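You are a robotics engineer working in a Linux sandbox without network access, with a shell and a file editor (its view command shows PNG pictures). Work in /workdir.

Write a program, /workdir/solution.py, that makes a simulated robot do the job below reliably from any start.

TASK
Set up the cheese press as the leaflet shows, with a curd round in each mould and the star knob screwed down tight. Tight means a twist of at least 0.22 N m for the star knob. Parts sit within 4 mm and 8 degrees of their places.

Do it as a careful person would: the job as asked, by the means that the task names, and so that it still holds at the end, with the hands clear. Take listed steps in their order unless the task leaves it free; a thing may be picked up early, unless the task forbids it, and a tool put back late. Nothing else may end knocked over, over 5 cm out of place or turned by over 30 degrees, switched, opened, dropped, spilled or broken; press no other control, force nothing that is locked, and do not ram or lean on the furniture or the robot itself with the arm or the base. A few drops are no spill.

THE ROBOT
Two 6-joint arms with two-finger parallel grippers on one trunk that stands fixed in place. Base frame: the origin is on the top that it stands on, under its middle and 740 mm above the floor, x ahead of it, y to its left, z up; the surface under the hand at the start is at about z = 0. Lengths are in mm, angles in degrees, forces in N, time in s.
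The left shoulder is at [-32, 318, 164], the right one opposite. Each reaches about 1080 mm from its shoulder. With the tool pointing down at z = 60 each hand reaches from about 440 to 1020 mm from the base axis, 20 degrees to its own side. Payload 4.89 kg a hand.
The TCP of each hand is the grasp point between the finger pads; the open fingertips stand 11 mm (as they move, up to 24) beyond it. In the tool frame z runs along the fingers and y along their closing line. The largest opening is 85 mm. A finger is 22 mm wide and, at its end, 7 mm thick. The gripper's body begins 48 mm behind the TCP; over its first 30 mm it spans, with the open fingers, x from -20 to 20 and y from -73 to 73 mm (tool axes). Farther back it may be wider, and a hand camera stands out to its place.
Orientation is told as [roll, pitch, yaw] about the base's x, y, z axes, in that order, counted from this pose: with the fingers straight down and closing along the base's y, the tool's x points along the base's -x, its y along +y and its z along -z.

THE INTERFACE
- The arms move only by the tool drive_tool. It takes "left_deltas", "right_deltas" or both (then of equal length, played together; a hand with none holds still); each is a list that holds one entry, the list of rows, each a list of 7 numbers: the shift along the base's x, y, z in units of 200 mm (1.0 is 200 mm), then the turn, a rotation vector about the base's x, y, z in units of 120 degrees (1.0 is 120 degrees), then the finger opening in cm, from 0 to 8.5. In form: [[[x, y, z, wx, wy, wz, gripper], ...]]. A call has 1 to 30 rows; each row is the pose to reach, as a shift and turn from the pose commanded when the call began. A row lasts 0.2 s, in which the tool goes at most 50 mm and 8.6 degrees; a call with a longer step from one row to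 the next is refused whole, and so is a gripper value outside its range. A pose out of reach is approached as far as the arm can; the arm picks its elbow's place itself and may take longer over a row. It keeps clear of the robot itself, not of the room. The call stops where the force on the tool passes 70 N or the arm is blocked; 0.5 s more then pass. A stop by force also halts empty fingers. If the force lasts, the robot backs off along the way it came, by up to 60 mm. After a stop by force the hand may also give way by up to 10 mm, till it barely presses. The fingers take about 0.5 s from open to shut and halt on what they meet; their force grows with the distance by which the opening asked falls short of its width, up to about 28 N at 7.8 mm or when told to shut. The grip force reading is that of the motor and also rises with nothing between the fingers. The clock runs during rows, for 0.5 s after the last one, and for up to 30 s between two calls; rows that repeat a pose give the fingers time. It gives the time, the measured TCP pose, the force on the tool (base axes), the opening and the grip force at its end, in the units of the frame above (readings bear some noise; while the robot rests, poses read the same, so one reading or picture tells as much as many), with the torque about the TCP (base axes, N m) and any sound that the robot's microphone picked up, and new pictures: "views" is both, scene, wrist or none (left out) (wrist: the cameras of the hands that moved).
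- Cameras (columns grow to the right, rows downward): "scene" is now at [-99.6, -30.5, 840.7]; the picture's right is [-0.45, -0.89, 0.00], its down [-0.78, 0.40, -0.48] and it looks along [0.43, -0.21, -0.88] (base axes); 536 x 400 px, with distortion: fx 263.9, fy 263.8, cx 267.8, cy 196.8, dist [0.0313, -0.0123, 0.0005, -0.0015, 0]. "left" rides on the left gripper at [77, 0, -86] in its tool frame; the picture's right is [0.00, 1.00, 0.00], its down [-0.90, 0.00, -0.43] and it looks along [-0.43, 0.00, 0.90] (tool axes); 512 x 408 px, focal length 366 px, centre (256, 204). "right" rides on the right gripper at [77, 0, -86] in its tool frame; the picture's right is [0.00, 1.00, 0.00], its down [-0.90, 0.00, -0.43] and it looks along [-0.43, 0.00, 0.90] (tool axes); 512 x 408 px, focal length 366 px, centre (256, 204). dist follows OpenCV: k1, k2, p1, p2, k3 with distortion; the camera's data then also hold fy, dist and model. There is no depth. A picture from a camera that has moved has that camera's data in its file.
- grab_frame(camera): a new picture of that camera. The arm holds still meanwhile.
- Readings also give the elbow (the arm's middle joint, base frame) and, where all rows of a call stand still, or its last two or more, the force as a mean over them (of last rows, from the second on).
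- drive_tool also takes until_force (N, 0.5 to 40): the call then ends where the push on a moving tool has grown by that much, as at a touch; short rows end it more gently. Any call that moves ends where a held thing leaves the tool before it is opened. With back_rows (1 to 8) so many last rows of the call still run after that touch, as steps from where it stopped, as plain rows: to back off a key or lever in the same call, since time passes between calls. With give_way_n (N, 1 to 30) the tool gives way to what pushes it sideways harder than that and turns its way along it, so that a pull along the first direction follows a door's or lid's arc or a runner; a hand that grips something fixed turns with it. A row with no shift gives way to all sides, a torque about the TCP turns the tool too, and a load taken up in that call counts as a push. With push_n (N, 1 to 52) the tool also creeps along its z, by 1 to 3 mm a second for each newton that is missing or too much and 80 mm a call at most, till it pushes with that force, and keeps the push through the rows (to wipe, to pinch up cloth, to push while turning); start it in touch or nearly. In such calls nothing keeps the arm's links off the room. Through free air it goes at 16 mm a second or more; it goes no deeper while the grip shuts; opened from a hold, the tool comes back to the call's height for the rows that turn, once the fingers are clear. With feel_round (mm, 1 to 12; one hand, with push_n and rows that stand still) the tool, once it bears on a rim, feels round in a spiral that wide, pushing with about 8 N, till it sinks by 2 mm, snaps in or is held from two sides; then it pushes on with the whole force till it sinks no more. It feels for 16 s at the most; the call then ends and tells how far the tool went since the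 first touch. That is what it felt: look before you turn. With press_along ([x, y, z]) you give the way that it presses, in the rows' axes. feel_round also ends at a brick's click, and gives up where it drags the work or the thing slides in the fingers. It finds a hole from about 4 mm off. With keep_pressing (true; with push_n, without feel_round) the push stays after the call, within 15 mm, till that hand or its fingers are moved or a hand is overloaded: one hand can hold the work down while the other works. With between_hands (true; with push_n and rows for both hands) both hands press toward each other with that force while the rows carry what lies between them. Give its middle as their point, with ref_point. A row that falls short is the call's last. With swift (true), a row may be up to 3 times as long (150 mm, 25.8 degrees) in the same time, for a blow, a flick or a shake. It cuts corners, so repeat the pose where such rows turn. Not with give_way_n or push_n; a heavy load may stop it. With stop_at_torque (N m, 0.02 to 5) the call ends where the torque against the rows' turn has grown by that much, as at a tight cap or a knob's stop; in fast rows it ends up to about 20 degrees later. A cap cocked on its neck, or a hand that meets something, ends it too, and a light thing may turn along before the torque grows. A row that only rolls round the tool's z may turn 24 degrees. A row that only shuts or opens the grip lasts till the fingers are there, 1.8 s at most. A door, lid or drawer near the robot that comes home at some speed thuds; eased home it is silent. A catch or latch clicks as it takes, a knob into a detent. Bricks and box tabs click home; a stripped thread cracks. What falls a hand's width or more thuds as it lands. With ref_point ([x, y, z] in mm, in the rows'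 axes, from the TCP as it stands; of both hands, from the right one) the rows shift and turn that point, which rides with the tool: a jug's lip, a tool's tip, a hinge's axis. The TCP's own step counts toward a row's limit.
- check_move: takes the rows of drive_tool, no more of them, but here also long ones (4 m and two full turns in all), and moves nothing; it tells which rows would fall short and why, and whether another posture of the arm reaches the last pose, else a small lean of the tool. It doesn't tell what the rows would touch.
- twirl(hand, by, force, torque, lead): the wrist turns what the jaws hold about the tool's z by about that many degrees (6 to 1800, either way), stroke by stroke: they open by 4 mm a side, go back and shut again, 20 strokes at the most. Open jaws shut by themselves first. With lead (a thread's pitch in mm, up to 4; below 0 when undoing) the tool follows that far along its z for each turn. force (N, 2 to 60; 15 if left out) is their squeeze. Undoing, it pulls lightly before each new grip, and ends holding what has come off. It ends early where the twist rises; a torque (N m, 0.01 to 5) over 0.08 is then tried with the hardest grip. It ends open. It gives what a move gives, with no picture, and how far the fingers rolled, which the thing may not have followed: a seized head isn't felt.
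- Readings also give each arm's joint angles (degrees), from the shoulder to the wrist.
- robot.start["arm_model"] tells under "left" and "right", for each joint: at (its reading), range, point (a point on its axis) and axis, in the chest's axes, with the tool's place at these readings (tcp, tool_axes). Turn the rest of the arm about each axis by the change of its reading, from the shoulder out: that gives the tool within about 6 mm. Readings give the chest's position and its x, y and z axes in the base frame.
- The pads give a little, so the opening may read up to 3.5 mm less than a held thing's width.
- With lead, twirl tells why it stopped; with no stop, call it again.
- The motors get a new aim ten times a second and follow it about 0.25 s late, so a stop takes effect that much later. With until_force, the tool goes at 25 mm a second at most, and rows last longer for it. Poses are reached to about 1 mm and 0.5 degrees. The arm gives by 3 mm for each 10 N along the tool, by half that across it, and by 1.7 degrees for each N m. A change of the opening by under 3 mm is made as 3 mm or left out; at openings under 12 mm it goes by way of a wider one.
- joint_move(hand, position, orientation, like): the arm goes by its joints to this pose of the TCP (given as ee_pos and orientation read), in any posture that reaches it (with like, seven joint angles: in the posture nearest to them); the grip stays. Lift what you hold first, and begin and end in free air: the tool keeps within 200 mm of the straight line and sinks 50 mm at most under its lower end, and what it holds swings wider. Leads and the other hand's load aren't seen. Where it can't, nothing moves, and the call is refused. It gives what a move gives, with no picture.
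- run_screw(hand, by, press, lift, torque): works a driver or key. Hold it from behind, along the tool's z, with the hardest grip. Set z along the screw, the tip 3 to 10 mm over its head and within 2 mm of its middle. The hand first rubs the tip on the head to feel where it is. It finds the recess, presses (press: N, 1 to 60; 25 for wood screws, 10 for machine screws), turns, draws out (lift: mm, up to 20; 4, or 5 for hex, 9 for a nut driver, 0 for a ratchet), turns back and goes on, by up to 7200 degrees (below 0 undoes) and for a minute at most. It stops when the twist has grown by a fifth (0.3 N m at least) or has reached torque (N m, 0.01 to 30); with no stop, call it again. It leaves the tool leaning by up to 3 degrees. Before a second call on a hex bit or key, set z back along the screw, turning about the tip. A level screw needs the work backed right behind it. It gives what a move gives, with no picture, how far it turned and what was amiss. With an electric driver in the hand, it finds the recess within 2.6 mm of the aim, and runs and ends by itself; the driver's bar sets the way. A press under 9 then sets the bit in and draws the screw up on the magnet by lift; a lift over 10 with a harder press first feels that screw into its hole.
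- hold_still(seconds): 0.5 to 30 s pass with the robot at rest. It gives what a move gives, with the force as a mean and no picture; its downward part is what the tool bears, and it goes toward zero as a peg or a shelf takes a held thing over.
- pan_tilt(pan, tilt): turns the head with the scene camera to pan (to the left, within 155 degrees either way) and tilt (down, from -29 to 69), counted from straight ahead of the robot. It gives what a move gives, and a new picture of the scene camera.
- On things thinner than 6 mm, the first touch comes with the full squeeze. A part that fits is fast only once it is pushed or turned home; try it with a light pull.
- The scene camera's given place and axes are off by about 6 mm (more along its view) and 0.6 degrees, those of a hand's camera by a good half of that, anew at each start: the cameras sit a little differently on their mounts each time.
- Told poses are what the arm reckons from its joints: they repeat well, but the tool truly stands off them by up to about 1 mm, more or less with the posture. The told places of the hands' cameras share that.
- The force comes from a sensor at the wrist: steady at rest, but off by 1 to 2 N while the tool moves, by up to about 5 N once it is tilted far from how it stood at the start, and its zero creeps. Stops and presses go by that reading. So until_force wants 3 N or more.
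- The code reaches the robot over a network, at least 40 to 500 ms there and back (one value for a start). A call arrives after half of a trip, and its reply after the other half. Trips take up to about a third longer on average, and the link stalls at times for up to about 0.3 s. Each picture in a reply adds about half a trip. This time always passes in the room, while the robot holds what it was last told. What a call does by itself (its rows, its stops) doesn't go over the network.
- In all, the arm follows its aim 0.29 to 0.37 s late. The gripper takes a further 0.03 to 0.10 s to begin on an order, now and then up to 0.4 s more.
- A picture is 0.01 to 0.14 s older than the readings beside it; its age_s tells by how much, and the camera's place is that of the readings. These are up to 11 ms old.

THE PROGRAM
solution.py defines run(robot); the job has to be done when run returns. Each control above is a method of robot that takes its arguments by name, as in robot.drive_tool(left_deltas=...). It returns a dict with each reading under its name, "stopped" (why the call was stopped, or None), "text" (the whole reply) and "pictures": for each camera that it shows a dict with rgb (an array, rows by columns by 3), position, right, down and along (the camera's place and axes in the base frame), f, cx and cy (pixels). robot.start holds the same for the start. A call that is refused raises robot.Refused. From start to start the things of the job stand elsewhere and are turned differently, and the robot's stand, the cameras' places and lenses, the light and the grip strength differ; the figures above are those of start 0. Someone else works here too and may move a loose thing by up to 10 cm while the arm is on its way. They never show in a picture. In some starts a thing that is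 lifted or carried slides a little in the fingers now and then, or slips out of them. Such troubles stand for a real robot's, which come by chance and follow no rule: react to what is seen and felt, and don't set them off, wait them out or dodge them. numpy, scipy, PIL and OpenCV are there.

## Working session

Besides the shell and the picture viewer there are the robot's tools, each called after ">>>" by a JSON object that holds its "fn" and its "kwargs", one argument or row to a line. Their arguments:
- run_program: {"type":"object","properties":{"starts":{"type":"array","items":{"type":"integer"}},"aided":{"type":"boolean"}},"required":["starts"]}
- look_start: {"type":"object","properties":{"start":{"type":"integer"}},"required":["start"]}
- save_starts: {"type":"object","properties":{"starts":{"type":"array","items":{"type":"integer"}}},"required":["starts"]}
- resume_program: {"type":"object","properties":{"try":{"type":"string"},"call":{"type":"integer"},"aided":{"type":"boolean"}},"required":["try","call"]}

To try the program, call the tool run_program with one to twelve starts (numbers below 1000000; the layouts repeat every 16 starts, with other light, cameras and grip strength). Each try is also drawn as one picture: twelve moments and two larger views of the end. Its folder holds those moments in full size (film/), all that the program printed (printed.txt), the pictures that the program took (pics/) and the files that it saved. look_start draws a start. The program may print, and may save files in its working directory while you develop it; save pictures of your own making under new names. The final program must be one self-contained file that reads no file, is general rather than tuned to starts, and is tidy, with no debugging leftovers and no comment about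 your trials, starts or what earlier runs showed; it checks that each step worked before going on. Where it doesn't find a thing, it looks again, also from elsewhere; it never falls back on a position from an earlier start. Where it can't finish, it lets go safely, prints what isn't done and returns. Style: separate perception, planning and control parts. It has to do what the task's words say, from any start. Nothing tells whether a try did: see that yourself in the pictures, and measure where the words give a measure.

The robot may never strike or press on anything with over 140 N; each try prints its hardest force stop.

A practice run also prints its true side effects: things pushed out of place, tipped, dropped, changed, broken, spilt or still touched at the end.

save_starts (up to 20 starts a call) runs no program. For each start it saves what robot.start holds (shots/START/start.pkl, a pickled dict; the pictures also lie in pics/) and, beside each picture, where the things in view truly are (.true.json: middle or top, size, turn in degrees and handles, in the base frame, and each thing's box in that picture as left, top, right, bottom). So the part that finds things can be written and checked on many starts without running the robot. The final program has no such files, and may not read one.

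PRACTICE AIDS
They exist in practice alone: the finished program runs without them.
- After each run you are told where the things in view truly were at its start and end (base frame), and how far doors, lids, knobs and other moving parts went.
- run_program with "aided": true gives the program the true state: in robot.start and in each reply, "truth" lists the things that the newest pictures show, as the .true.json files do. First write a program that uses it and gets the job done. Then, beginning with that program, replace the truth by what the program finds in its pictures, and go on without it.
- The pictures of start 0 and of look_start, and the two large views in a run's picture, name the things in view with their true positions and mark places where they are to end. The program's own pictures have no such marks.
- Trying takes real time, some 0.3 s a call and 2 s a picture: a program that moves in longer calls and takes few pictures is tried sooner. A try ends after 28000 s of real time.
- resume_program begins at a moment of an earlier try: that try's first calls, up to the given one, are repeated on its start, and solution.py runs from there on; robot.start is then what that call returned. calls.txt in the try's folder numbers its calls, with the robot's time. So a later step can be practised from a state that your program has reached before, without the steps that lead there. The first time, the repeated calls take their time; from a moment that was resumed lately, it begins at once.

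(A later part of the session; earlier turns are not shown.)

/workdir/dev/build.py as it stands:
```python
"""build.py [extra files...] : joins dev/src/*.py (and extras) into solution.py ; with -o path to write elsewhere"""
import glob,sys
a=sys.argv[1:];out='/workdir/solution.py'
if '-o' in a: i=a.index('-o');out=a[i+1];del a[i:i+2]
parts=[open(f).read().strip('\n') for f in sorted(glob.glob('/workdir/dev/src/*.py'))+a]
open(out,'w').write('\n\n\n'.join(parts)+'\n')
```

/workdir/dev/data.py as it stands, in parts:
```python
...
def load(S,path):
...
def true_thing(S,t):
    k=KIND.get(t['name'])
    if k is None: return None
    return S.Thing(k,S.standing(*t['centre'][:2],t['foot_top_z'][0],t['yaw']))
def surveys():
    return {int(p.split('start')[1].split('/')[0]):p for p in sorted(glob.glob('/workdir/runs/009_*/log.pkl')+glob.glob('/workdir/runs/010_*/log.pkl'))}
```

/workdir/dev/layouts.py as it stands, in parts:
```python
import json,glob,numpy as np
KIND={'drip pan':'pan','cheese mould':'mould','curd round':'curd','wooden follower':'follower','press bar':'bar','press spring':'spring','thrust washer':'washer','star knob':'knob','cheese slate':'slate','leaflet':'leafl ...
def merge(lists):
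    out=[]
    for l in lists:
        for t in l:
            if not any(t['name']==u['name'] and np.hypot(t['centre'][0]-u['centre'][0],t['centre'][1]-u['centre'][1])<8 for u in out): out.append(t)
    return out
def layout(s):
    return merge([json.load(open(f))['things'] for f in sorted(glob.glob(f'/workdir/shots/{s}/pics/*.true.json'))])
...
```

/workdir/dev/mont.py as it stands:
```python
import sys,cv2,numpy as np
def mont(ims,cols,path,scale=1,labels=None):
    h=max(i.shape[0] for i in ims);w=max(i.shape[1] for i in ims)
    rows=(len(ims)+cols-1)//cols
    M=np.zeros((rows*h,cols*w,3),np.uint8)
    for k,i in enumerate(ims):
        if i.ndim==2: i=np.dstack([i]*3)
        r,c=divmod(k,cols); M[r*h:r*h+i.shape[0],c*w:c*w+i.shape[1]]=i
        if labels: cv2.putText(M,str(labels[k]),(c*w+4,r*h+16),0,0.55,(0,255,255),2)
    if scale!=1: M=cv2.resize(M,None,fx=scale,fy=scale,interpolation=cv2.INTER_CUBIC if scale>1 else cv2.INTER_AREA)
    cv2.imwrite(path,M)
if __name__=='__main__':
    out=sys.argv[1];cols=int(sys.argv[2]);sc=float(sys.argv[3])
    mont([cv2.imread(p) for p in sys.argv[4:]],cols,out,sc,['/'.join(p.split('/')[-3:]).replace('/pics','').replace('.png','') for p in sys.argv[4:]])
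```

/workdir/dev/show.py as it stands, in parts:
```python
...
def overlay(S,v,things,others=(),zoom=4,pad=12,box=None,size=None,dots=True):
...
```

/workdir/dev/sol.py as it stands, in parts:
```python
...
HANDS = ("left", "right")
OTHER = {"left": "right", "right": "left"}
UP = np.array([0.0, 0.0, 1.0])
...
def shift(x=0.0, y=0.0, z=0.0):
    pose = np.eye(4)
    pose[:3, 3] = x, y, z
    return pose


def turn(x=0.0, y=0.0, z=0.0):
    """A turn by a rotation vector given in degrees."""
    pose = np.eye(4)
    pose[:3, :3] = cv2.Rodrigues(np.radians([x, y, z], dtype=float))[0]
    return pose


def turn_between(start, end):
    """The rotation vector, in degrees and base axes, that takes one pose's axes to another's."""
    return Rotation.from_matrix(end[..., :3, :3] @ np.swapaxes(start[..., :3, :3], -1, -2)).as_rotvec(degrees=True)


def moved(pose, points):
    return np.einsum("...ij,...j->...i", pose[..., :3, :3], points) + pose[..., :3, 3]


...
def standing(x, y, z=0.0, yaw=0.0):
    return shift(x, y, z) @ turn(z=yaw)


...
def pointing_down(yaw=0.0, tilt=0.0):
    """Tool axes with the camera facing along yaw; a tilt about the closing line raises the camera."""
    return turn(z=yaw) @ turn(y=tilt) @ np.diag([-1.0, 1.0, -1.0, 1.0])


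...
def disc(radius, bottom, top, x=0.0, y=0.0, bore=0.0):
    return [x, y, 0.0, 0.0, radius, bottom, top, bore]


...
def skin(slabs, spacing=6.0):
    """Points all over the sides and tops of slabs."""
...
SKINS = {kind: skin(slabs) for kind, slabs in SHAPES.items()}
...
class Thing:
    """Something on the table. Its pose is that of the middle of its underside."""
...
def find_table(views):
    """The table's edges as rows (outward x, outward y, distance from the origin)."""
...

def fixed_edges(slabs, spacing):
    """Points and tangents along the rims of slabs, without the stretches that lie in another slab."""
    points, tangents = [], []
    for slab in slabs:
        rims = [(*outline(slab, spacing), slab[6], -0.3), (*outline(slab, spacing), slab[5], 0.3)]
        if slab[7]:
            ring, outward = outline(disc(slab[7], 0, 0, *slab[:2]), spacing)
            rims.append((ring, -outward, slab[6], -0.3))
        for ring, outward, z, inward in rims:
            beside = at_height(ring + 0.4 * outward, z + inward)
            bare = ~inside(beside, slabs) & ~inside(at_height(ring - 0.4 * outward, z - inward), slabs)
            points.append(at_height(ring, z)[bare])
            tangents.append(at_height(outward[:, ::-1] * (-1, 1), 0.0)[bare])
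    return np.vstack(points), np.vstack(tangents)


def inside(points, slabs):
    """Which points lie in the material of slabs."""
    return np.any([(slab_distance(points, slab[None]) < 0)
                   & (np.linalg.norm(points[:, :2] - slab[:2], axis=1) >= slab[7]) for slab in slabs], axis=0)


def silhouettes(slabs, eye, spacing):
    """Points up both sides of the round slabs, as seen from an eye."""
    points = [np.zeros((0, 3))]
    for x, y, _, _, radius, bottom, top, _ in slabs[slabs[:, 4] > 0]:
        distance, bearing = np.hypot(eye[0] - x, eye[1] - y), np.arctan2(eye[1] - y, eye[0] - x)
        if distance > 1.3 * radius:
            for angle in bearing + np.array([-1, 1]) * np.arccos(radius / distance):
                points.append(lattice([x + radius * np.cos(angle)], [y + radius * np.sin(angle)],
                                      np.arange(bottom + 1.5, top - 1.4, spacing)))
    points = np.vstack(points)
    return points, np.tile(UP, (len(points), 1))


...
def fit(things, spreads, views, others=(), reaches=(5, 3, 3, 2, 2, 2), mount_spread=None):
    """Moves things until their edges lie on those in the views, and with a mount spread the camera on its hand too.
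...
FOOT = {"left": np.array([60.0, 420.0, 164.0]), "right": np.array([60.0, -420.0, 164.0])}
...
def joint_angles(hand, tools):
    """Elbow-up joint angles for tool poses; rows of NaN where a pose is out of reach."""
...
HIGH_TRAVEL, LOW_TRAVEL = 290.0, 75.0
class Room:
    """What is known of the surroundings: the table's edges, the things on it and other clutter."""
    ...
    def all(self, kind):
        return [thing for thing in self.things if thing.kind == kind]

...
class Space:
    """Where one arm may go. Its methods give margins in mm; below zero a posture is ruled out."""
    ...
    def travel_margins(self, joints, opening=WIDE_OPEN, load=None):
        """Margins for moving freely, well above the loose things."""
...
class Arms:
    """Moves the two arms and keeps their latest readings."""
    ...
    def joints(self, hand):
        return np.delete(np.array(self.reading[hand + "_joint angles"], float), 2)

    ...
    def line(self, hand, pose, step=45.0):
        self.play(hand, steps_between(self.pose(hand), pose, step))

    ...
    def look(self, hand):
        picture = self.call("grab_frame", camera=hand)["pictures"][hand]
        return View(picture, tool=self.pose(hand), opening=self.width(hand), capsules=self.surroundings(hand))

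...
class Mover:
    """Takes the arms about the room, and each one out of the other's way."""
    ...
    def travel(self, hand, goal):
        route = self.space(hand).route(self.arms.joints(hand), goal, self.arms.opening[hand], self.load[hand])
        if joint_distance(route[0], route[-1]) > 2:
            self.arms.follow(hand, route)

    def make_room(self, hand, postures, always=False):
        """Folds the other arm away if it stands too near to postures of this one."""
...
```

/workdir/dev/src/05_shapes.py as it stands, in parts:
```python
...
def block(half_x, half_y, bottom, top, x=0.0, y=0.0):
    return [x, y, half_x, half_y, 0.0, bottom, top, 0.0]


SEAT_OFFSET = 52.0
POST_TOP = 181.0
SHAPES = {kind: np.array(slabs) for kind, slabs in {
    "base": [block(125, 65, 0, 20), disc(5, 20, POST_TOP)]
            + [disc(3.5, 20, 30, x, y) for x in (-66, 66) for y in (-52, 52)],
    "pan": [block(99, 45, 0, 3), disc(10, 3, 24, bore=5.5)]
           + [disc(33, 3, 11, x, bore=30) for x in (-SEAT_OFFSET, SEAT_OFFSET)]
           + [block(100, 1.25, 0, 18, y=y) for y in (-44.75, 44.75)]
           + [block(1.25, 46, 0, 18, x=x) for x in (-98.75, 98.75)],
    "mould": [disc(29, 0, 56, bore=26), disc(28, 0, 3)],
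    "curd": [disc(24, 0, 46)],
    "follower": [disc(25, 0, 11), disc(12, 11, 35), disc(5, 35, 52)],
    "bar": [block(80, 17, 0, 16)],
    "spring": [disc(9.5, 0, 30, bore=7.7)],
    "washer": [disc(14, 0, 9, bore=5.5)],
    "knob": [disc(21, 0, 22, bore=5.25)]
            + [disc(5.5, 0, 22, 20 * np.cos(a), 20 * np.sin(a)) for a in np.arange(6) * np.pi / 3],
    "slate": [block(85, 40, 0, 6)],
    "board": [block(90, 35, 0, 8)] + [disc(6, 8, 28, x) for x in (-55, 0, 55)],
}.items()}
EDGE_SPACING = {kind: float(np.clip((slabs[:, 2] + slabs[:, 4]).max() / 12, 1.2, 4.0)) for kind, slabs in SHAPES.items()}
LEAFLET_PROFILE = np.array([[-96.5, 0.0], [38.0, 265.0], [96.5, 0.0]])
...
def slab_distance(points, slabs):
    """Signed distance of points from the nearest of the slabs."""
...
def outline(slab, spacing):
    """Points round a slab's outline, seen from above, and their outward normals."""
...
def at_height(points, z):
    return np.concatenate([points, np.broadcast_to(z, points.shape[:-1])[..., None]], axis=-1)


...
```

View /workdir/view/a.png

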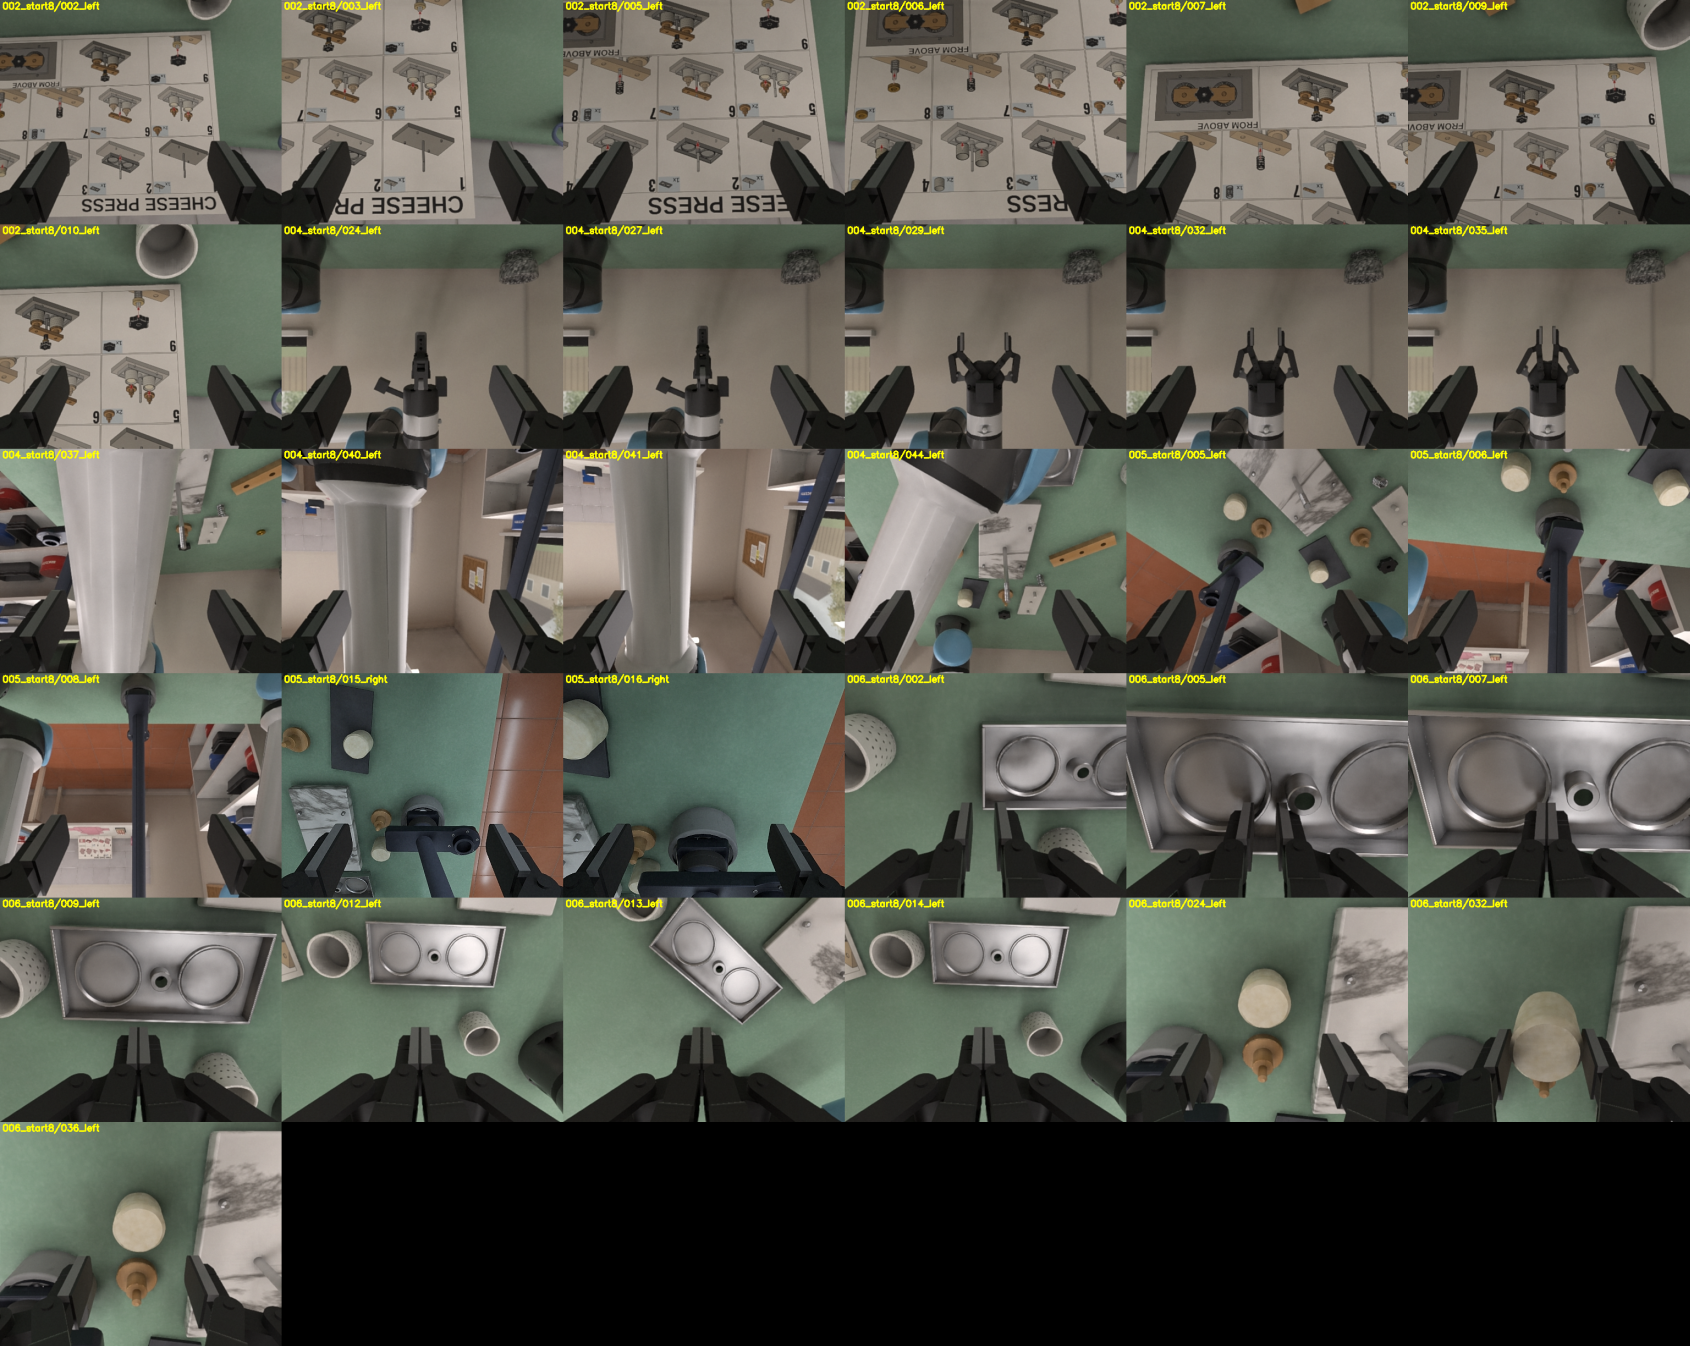

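```bash
cd /workdir/dev; cat > mktruth.py <<'E'
import sol as S,data,layouts,numpy as np,json
out={}
for s,p in sorted(data.surveys().items()):
    V=data.load(S,p);e=S.find_table([v for v in V if v.cam=='scene'])
    L=data.merge([layouts.layout(s)]+[v.truth for v in V])
    if s==1: L=data.merge([L,[dict(name='curd round',centre=[394,-618,26],yaw=140,tilt=10,foot_top_z=[0,52],size=[48,48,46]),dict(name='press base',centre=[271,-294,91],yaw=-45,tilt=0,foot_top_z=[0,181],size=[0,0,0]),dict(name='drying board',centre=[547,-400,14],yaw=-45,tilt=0,foot_top_z=[0,28],size=[0,0,0])]])
    out[s]=dict(edges=e.round(3).tolist(),things=[[data.KIND.get(t['name'],t['name']),*t['centre'],t['yaw'],t['tilt'],t['foot_top_z'][0]] for t in L])
open('aid_truth.py','w').write('LAYOUTS='+repr(out)+'\n')
E
python3 mktruth.py; cat > aid.py <<'E'
import pickle,time
KIND={'drip pan':'pan','cheese mould':'mould','curd round':'curd','wooden follower':'follower','press bar':'bar','press spring':'spring','thrust washer':'washer','star knob':'knob','cheese slate':'slate','leaflet':'leaflet','drying board':'board','press base':'base'}
LOG=[]
def logged(arms,tag,extra=None):
    o=arms.reading
    LOG.append(dict(tag=tag,extra=extra,reading={k:o[k] for k in o if k not in('pictures','text','arm_model')},picture={c:dict(p,rgb=cv2.imencode('.png',p['rgb'])[1]) for c,p in o['pictures'].items()}))
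def savelog(): pickle.dump(LOG,open('log.pkl','wb'))
def note(*a):
    with open('notes.txt','a') as f: print(*a,file=f)
def layout_room(s):
    room=Room(np.array(LAYOUTS[s]['edges']));room.travel_height=LOW_TRAVEL
    for k,x,y,z,yaw,tilt,foot in LAYOUTS[s]['things']:
        if k in SKINS:
            pose=standing(x,y,0 if tilt else foot,yaw)
            if tilt==90: pose=standing(x,y,z,yaw)@turn(y=90)@shift(z=-15)
            elif tilt: pose=standing(x,y,z-23,yaw)
            room.things.append(Thing(k,pose))
        else: room.clutter=np.vstack([room.clutter,skin([disc(65,0,90,x,y)],12)])
    return room
def which_layout(robot):
    T=robot.start['truth']
    return max(LAYOUTS,key=lambda s:sum(any(np.hypot(t['centre'][0]-u[1],t['centre'][1]-u[2])<3 for u in LAYOUTS[s]['things']) for t in T))
def aided_start(robot):
    arms=Arms(robot);room=layout_room(which_layout(robot));mover=Mover(arms,room)
    for h in HANDS:
        p=arms.pose(h);p[2,3]=max(p[2,3],340);arms.line(h,p)
    return arms,room,mover
E
cat > e_orbit.py <<'E'
CAM=np.eye(4);CAM[:3,:3]=Rotation.from_matrix(np.array([[0,1,0],[-0.9026,0,-0.4305],[-0.4305,0,0.9026]]).T).as_matrix();CAM[:3,3]=[77,0,-86]
def run(robot):
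  arms,room,mover=aided_start(robot);room.travel_height=35
  try:
    for h in HANDS:
      for kind,hz,dist in (('base',20,330),('base',172,150),('pan',10,210),('mould',35,190),('curd',25,185),('follower',25,185),('bar',8,180),('spring',15,165),('washer',5,165),('knob',12,170),('board',10,200)):
        t=min(room.all(kind),key=lambda t:np.linalg.norm(t.pose[:3,3]-FOOT[h]))
        c=moved(t.pose,UP*hz)
        if kind!='base' and np.linalg.norm(c-FOOT[h])>np.linalg.norm(c-FOOT[OTHER[h]])+(100 if h=='left' else -100): continue
        sp=Space(room,h);Q=[]
        for yaw in (0,60,120,180,240,300):
          for tilt in ((25,) if yaw in(60,240) else (-15,-8,0) if yaw in (0,180) else (0,8)):
            R=pointing_down(yaw,tilt);C=R@CAM;T=shift(*(c-C[:3,2]*dist-C[:3,3]))@R
            q=joint_angles(h,T)[0]
            if sp.travel_margins(q)[0]>0: Q.append(q);break
        if not Q: note('none',kind);continue
        Q=np.array(sorted(Q,key=lambda q:q[5]*(1 if arms.joints(h)[5]<0 else -1)))
        mover.make_room(h,Q)
        for q in Q:
            try: mover.travel(h,q);arms.look(h);logged(arms,kind,(t.pose,dist))
            except Trouble as e: note(kind,e)
  finally: savelog()
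E
cd ..; python3 dev/build.py dev/aid_truth.py dev/aid.py dev/e_orbit.py
```

```text
(no output)
```

>>> {"fn": "run_program", "kwargs": {
  "starts": [8,10,15],
  "aided": true
}}

```text
start 8: the program ran to its end; ended at 328 s after 158 calls; force stops 0; side effects: none; picture: runs/011_start8/film.png
truly, at the start (base frame, mm): drip pan middle [248.0, 253.0, 12.0], turned 4.0 degrees; cheese mould middle [238.0, 366.0, 28.0], turned 82.0 degrees; curd round middle [125.0, -177.0, 29.0], turned -91.0 degrees; wooden follower middle [102.0, 14.0, 26.0], turned -83.0 degrees; cheese mould middle [467.0, 245.0, 28.0], turned -91.0 degrees; curd round middle [105.0, 95.0, 23.0], turned 159.0 degrees; wooden follower middle [260.0, -179.0, 26.0], turned -89.0 degrees; press bar middle [436.0, 36.0, 8.0], turned -145.0 degrees; press spring middle [357.0, -85.0, 15.0], turned 29.0 degrees; thrust washer middle [525.0, -255.0, 5.0], turned 8.0 degrees; star knob middle [268.0, -306.0, 11.0], turned -139.0 degrees; leaflet middle [672.0, 103.0, 133.0], turned -78.0 degrees; mortar middle [769.0, -545.0, 45.0], turned -20.0 degrees; drying board middle [354.0, -220.0, 14.0], turned -90.0 degrees
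truly, at the end (base frame, mm): drip pan middle [248.0, 253.0, 12.0], turned 4.0 degrees; cheese mould middle [238.0, 366.0, 28.0], turned 82.0 degrees; curd round middle [125.0, -177.0, 29.0], turned -91.0 degrees; wooden follower middle [102.0, 14.0, 26.0], turned -83.0 degrees; cheese mould middle [467.0, 245.0, 28.0], turned -91.0 degrees; curd round middle [105.0, 95.0, 23.0], turned 159.0 degrees; wooden follower middle [260.0, -179.0, 26.0], turned -89.0 degrees; press bar middle [436.0, 36.0, 8.0], turned -145.0 degrees; press spring middle [357.0, -85.0, 15.0], turned 29.0 degrees; star knob middle [268.0, -306.0, 11.0], turned -139.0 degrees; drying board middle [354.0, -220.0, 14.0], turned -90.0 degrees; cheese slate middle [147.0, -193.0, 3.0], turned -100.0 degrees; press base middle [234.0, 50.0, 91.0], turned -90.0 degrees; leaflet middle [672.0, 103.0, 133.0], turned -78.0 degrees

start 10: the program ran to its end; ended at 217 s after 132 calls; force stops 0; side effects: none; picture: runs/011_start10/film.png
truly, at the start (base frame, mm): drip pan middle [25.0, 169.0, 12.0], turned -179.0 degrees; cheese mould middle [451.0, -135.0, 28.0], turned -152.0 degrees; wooden follower middle [279.0, -220.0, 26.0], turned -90.0 degrees; cheese mould middle [327.0, 200.0, 28.0], turned -83.0 degrees; curd round middle [547.0, -311.0, 23.0], turned -106.0 degrees; wooden follower middle [-4.0, -181.0, 26.0], turned 55.0 degrees; press bar middle [355.0, -44.0, 8.0], turned -91.0 degrees; thrust washer middle [426.0, -337.0, 5.0], turned 5.0 degrees; leaflet middle [754.0, -12.0, 133.0], turned -85.0 degrees; drying board middle [354.0, -320.0, 14.0], turned -90.0 degrees; press base middle [234.0, -50.0, 91.0], turned -90.0 degrees; cheese slate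 middle [194.0, -288.0, 3.0], turned -90.0 degrees
truly, at the end (base frame, mm): drip pan middle [25.0, 169.0, 12.0], turned -179.0 degrees; cheese mould middle [451.0, -135.0, 28.0], turned -152.0 degrees; curd round middle [246.0, -332.0, 27.0], turned 0.0 degrees; wooden follower middle [279.0, -220.0, 26.0], turned -90.0 degrees; cheese mould middle [327.0, 200.0, 28.0], turned -83.0 degrees; curd round middle [547.0, -311.0, 23.0], turned -106.0 degrees; wooden follower middle [-4.0, -181.0, 26.0], turned 55.0 degrees; press bar middle [355.0, -44.0, 8.0], turned -91.0 degrees; thrust washer middle [426.0, -337.0, 5.0], turned 5.0 degrees; star knob middle [251.0, -420.0, 11.0], turned -83.0 degrees; drying board middle [354.0, -320.0, 14.0], turned -90.0 degrees; cheese slate middle [194.0, -288.0, 3.0], turned -90.0 degrees; press base middle [234.0, -50.0, 91.0], turned -90.0 degrees

start 15: the program ran to its end; ended at 240 s after 139 calls; force stops 0; side effects: none; picture: runs/011_start15/film.png
truly, at the start (base frame, mm): drip pan middle [-4.0, -222.0, 12.0], turned -119.0 degrees; cheese mould middle [329.0, 3.0, 28.0], turned -68.0 degrees; curd round middle [517.0, -164.0, 23.0], turned 54.0 degrees; wooden follower middle [458.0, -118.0, 26.0], turned 44.0 degrees; cheese mould middle [223.0, 59.0, 28.0], turned -157.0 degrees; curd round middle [553.0, -495.0, 23.0], turned 119.0 degrees; wooden follower middle [665.0, -182.0, 26.0], turned 145.0 degrees; press bar middle [333.0, -121.0, 8.0], turned 128.0 degrees; press spring middle [436.0, -246.0, 15.0], turned -178.0 degrees; star knob middle [662.0, -438.0, 11.0], turned -176.0 degrees; leaflet middle [520.0, 146.0, 133.0], turned -64.0 degrees; press base middle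 [271.0, -224.0, 91.0], turned -45.0 degrees; cheese slate middle [411.0, -420.0, 3.0], turned -45.0 degrees; drying board middle [547.0, -330.0, 14.0], turned -45.0 degrees
truly, at the end (base frame, mm): drip pan middle [-4.0, -222.0, 12.0], turned -119.0 degrees; cheese mould middle [329.0, 3.0, 28.0], turned -68.0 degrees; curd round middle [517.0, -164.0, 23.0], turned 54.0 degrees; wooden follower middle [458.0, -118.0, 26.0], turned 44.0 degrees; cheese mould middle [223.0, 59.0, 28.0], turned -157.0 degrees; curd round middle [553.0, -495.0, 23.0], turned 119.0 degrees; wooden follower middle [665.0, -182.0, 26.0], turned 145.0 degrees; press bar middle [333.0, -121.0, 8.0], turned 128.0 degrees; press spring middle [436.0, -246.0, 15.0], turned -178.0 degrees; drying board middle [547.0, -330.0, 14.0], turned -45.0 degrees; cheese slate middle [411.0, -420.0, 3.0], turned -45.0 degrees; press base middle [271.0, -224.0, 91.0], turned -45.0 degrees
```

```bash
cd /workdir; cat runs/011*/notes.txt; cd dev; python3 build.py -o sol.py; cat > t5.py <<'E'
import sol as S,data,show,numpy as np,sys,collections
from mont import mont
V=data.load(S,f'../runs/011_start{sys.argv[1]}/log.pkl')
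G=collections.defaultdict(list)
for v in V: G[(v.cam,v.tag,v.extra[1])].append(v)
print({k:len(g) for k,g in G.items()})
ims=[]
for k,g in G.items():
    if k[2]==330: continue
    t=S.Thing(k[1],g[0].extra[0])
    for v in g[:2]:
        box=(216,160,296,260) if k[1]=='base' else None
        ims.append(show.overlay(S,v,[t],size=400,dots=False,box=box))
mont(ims,5,'../view/a.png')
E
python3 t5.py 15
```

```text
none spring
mould the left arm fell short
follower the right arm fell short
{('left', 'base', 330): 5, ('left', 'base', 150): 5, ('left', 'mould', 190): 6, ('right', 'base', 330): 6, ('right', 'base', 150): 6, ('right', 'pan', 210): 2, ('right', 'curd', 185): 6, ('right', 'follower', 185): 6, ('right', 'bar', 180): 5, ('right', 'spring', 165): 5, ('right', 'washer', 165): 4, ('right', 'knob', 170): 6, ('right', 'board', 200): 5}
```

View /workdir/view/a.png

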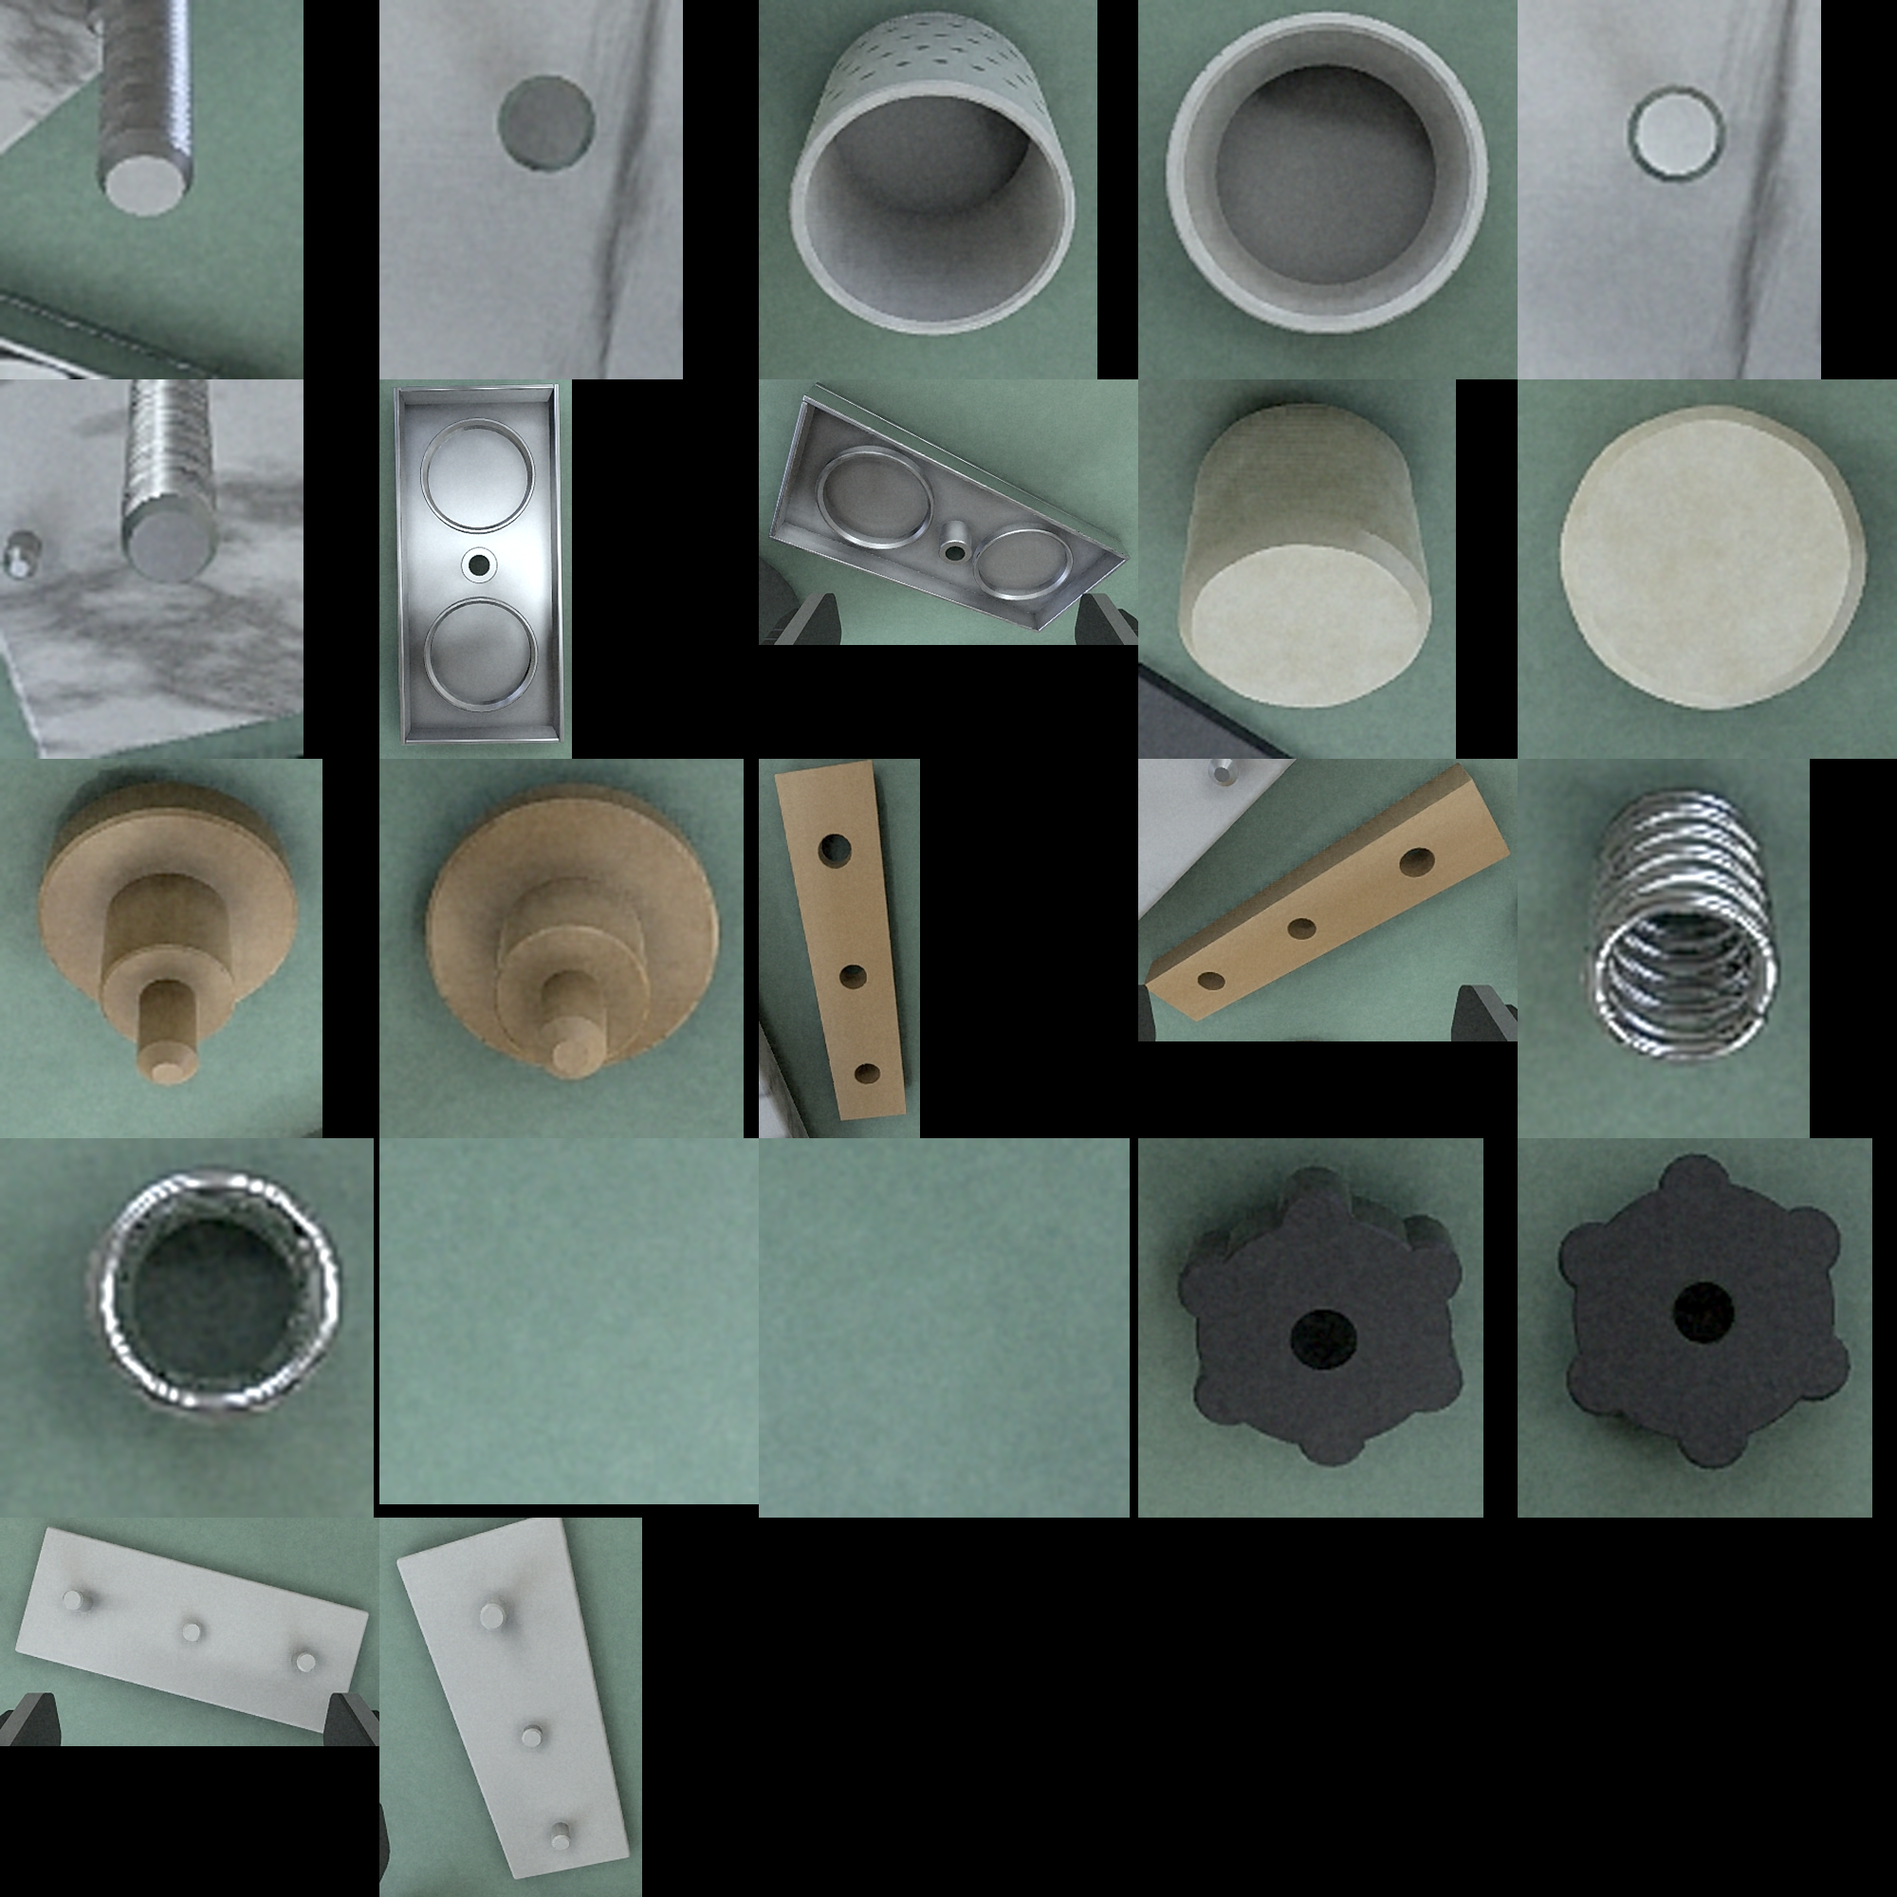

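```bash
cd /workdir; python3 - <<'E'
p='/workdir/dev/src/05_shapes.py';s=open(p).read()
a=s.index('SHAPES = {');b=s.index("EDGE_SPACING =")
s=s[:a]+'''SHAPES = {kind: np.array(slabs) for kind, slabs in {
    "base": [block(125, 65, 0, 18), block(123, 63, 0, 20), disc(5, 20, POST_TOP - 2), disc(4, 20, POST_TOP)]
            + [disc(3.5, 20, 30, x, y) for x in (-66, 66) for y in (-52, 52)],
    "pan": [block(99, 45, 0, 3), disc(10, 3, 24, bore=5.5)]
           + [disc(33, 3, 11, x, bore=31) for x in (-SEAT_OFFSET, SEAT_OFFSET)]
           + [block(100, 1.25, 0, 18, y=y) for y in (-44.75, 44.75)]
           + [block(1.25, 46, 0, 18, x=x) for x in (-98.75, 98.75)],
    "mould": [disc(29, 0, 56, bore=27), disc(28, 0, 3)],
    "curd": [disc(24, 2.5, 43.5), disc(21.5, 0, 46)],
    "follower": [disc(25, 1, 10.5), disc(12, 10, 35), disc(5, 35, 49), disc(2.5, 35, 52)],
    "bar": [block(80, 17, 0, 16), disc(8, 0, 16, bore=5.5)] + [disc(8, 0, 16, x, bore=6) for x in (-SEAT_OFFSET, SEAT_OFFSET)],
    "spring": [disc(9.5, 0, 30, bore=7.7)],
    "washer": [disc(14, 0, 9, bore=5.5)],
    "knob": [disc(21, 0, 22, bore=5.25)]
            + [disc(5.5, 0, 22, 20 * np.cos(a), 20 * np.sin(a)) for a in np.arange(6) * np.pi / 3],
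    "slate": [block(85, 40, 0, 6)],
    "board": [block(90, 35, 0, 8)] + [disc(5, 8, 28, x) for x in (-55, 0, 55)],
}.items()}
'''+s[b:]
open(p,'w').write(s)
p='/workdir/dev/src/12_fit.py';s=open(p).read()
a=s.index('def fixed_edges');b=s.index("def silhouettes")
s=s[:a]+'''def fixed_edges(slabs, spacing):
    """Points and tangents along the rims of slabs, without the stretches that lie in another slab."""
    points, tangents = [], []
    for slab in slabs:
        rims = [(*outline(slab, spacing), slab[6], -0.3), (*outline(slab, spacing), slab[5], 0.3)]
        if slab[7]:
            ring, outward = outline(disc(slab[7], 0, 0, *slab[:2]), spacing / 2)
            rims.append((ring, -outward, slab[6], -0.3))
        for ring, outward, z, inward in rims:
            bare = ~inside(at_height(ring + 0.4 * outward, z + inward), slabs)
            bare &= ~inside(at_height(ring - 0.4 * outward, z - inward), slabs)
            points.append(at_height(ring, z)[bare])
            tangents.append(at_height(outward[:, ::-1] * (-1, 1), 0.0)[bare])
    return np.vstack(points), np.vstack(tangents)


def inside(points, slabs):
    """Which points lie in the material of slabs; a bore goes through all slabs at its height."""
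    bored = np.linalg.norm(points[:, None, :2] - slabs[:, :2], axis=-1) < slabs[:, 7]
    bored &= (points[:, 2:] > slabs[:, 5]) & (points[:, 2:] < slabs[:, 6])
    return (slab_distance(points, slabs) < 0) & ~bored.any(axis=1)


'''+s[b:]
open(p,'w').write(s)
E
cd dev; python3 build.py -o sol.py; cat > t5.py <<'E'
import sol as S,data,show,numpy as np,sys,collections,pickle
from mont import mont
np.set_printoptions(precision=2,suppress=True,linewidth=200)
exec(open('aid_truth.py').read())
def groups(s):
    V=data.load(S,f'../runs/011_start{s}/log.pkl')
    G=collections.defaultdict(list)
    for v in V: G[(v.cam,v.tag,v.extra[1])].append(v)
    return V,G
def calib(s):
    V,G=groups(s);TH={}
    for cam in S.HANDS:
        W=[v for v in V if v.cam==cam]
        L=data.merge([v.truth for v in W]);T=[data.true_thing(S,t) for t in L if t['name'] in data.KIND and not t['tilt'] and t['name']!='leaflet']
        P0=[t.pose for t in T]
        use=[t for t in T if t.kind in('bar','knob','slate','mould','curd','base','pan','board')]
        S.fit(use,[np.array([1,1,.3,.05,.05,1])]*len(use),W,T,reaches=(12,10,8,6,5,4),mount_spread=np.array([3,3,3,.5,.5,.5]))
        f=S.fit(T,[np.array([1,1,.3,.05,.05,1])]*len(T),W,T,reaches=(4,3,3,2,2,2),mount_spread=np.array([3,3,3,.5,.5,.5]))
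        m=W[0].mount;print(s,cam,len(W),'mount',m[:3,3],S.turn_between(np.eye(4),m))
        print('  ',[(t.kind,round(float(x),2),*(t.pose-p)[:3,3].round(1).tolist()) for t,x,p in zip(T,f,P0)])
        TH[cam]=T
    return V,G,TH
if __name__=='__main__':
  for s in (8,10,15):
    V,G,TH=calib(s)
    pickle.dump({c:([v for v in V if v.cam==c][0].mount,[(t.kind,t.pose) for t in TH[c]]) for c in S.HANDS},open(f'cal{s}.pkl','wb'))
E
time python3 t5.py
```

```text
8 left 34 mount [ 0.34  1.91 -1.2 ] [-0.22  0.51  0.11]
   [('pan', 0.74, 0.9, 0.0, 1.9), ('mould', 0.64, 1.1, -0.7, 2.0), ('curd', 0.76, 0.7, -0.3, 0.3), ('follower', 0.76, 0.9, -0.3, 0.9), ('mould', 0.82, 1.7, -0.5, 1.8), ('curd', 0.75, 0.2, 0.1, 0.4), ('follower', 0.78, 1.0, -1.2, 0.3), ('bar', 0.9, 0.9, -0.6, 0.4), ('spring', 0.73, 0.6, -0.4, -0.3), ('washer', 0.9, -0.1, 0.1, -0.1), ('knob', 0.71, 0.3, -0.1, -0.1), ('base', 0.71, 1.0, -0.4, 5.8), ('slate', 0.91, 0.7, -0.7, 0.7), ('board', 0.63, 0.7, -1.1, -0.6)]
8 right 41 mount [ 2.16 -2.84 -5.34] [ 0.35 -0.05 -0.11]
   [('pan', 0.81, -1.1, 1.1, -0.6), ('mould', 0.82, -1.3, 0.9, 0.0), ('curd', 0.72, -0.8, 0.3, -0.4), ('follower', 0.84, -0.8, 0.1, -0.2), ('mould', 0.82, 0.4, 0.5, -0.6), ('curd', 0.83, -1.6, 0.5, -0.7), ('follower', 0.81, -0.5, -0.5, -0.5), ('bar', 0.92, -0.9, -0.1, -1.3), ('spring', 0.76, -0.3, -0.0, -0.5), ('washer', 0.87, -0.7, 0.1, -1.6), ('knob', 0.73, -1.0, -0.4, -1.4), ('base', 0.77, -1.1, 0.2, 4.2), ('board', 0.68, -0.6, -0.3, -2.1), ('slate', 0.95, -1.0, -0.2, -0.7)]
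10 left 24 mount [ 5.21 -0.74 -6.46] [ 0.15 -0.2  -0.18]
   [('pan', 0.73, 0.1, -0.6, 1.1), ('mould', 0.86, -0.0, -1.7, 0.7), ('follower', 0.74, -0.6, -1.0, 0.7), ('mould', 0.68, -0.6, -1.0, 1.6), ('curd', 0.72, 2.1, -2.5, 0.4), ('follower', 0.8, -1.3, -1.1, 0.1), ('bar', 0.92, -0.3, -0.9, 0.6), ('spring', 0.9, -0.6, -1.1, 0.3), ('washer', 0.93, 0.1, -1.6, 0.1), ('base', 0.73, -0.7, -0.8, 5.8), ('slate', 0.89, -0.6, -0.6, 0.5), ('board', 0.63, -0.5, -1.9, -0.6), ('knob', 0.53, -1.2, -0.3, 0.0)]
10 right 39 mount [-3.11  0.93 -1.24] [-0.37  0.15 -0.14]
   [('pan', 0.85, -0.1, 0.5, -0.4), ('mould', 0.79, -0.8, 0.1, 0.2), ('follower', 0.8, -0.5, 0.6, -0.3), ('mould', 0.83, 0.0, 0.3, -0.3), ('curd', 0.73, -0.2, 0.1, 0.1), ('follower', 0.79, 0.0, 0.6, -0.2), ('bar', 0.93, -0.2, 0.3, -0.9), ('spring', 0.91, -0.2, -0.0, -1.0), ('washer', 0.85, -0.2, 0.6, -1.4), ('base', 0.8, -0.4, 0.3, 4.2), ('board', 0.64, -0.6, 0.5, -2.1), ('slate', 0.85, -0.5, 1.0, -0.6), ('knob', 0.75, -0.9, 0.8, -1.4)]
15 left 16 mount [-1.19  2.18  0.8 ] [-0.29  0.1  -0.26]
   [('pan', 0.87, 0.6, -1.0, 1.6), ('mould', 0.8, 1.0, -1.1, 1.8), ('curd', 0.82, 2.9, -0.3, 0.4), ('follower', 0.84, 2.0, 0.1, 0.6), ('mould', 0.75, 1.2, -1.2, 1.1), ('curd', 0.7, 5.4, -2.2, 0.6), ('follower', 0.87, 2.6, -0.1, 0.5), ('bar', 0.93, 1.1, -0.3, 1.0), ('spring', 0.83, 0.8, -0.3, 0.1), ('knob', 0.81, 3.0, -0.9, 0.7), ('base', 0.74, 1.9, -0.2, 6.5), ('slate', 0.92, 1.8, 0.1, 1.6), ('board', 0.71, 2.9, -0.6, -0.1), ('washer', 0.95, 1.6, -2.1, 0.2)]
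15 right 51 mount [-0.48  2.68  2.75] [ 0.01 -0.1  -0.12]
   [('pan', 0.81, -0.9, -0.6, -0.0), ('mould', 0.86, -0.9, -0.8, 0.7), ('curd', 0.63, -0.0, -0.2, 0.0), ('follower', 0.81, -0.4, 0.1, -0.3), ('mould', 0.9, -0.7, -0.7, 0.2), ('curd', 0.59, -0.6, -0.4, -0.4), ('follower', 0.81, -0.3, -0.2, -0.4), ('bar', 0.94, -0.8, 0.0, -0.8), ('spring', 0.76, -0.3, -0.2, -0.1), ('knob', 0.74, -0.1, -0.4, -1.4), ('base', 0.74, -0.1, -0.1, 4.5), ('board', 0.67, -0.3, 0.1, -1.5), ('slate', 0.93, -0.3, 0.1, -0.2), ('washer', 0.35, -0.3, -0.9, -0.4), ('washer', 0.25, -0.7, -0.2, -0.1)]
real	1m2.053s
user	1m0.903s
sys	0m1.305s
```

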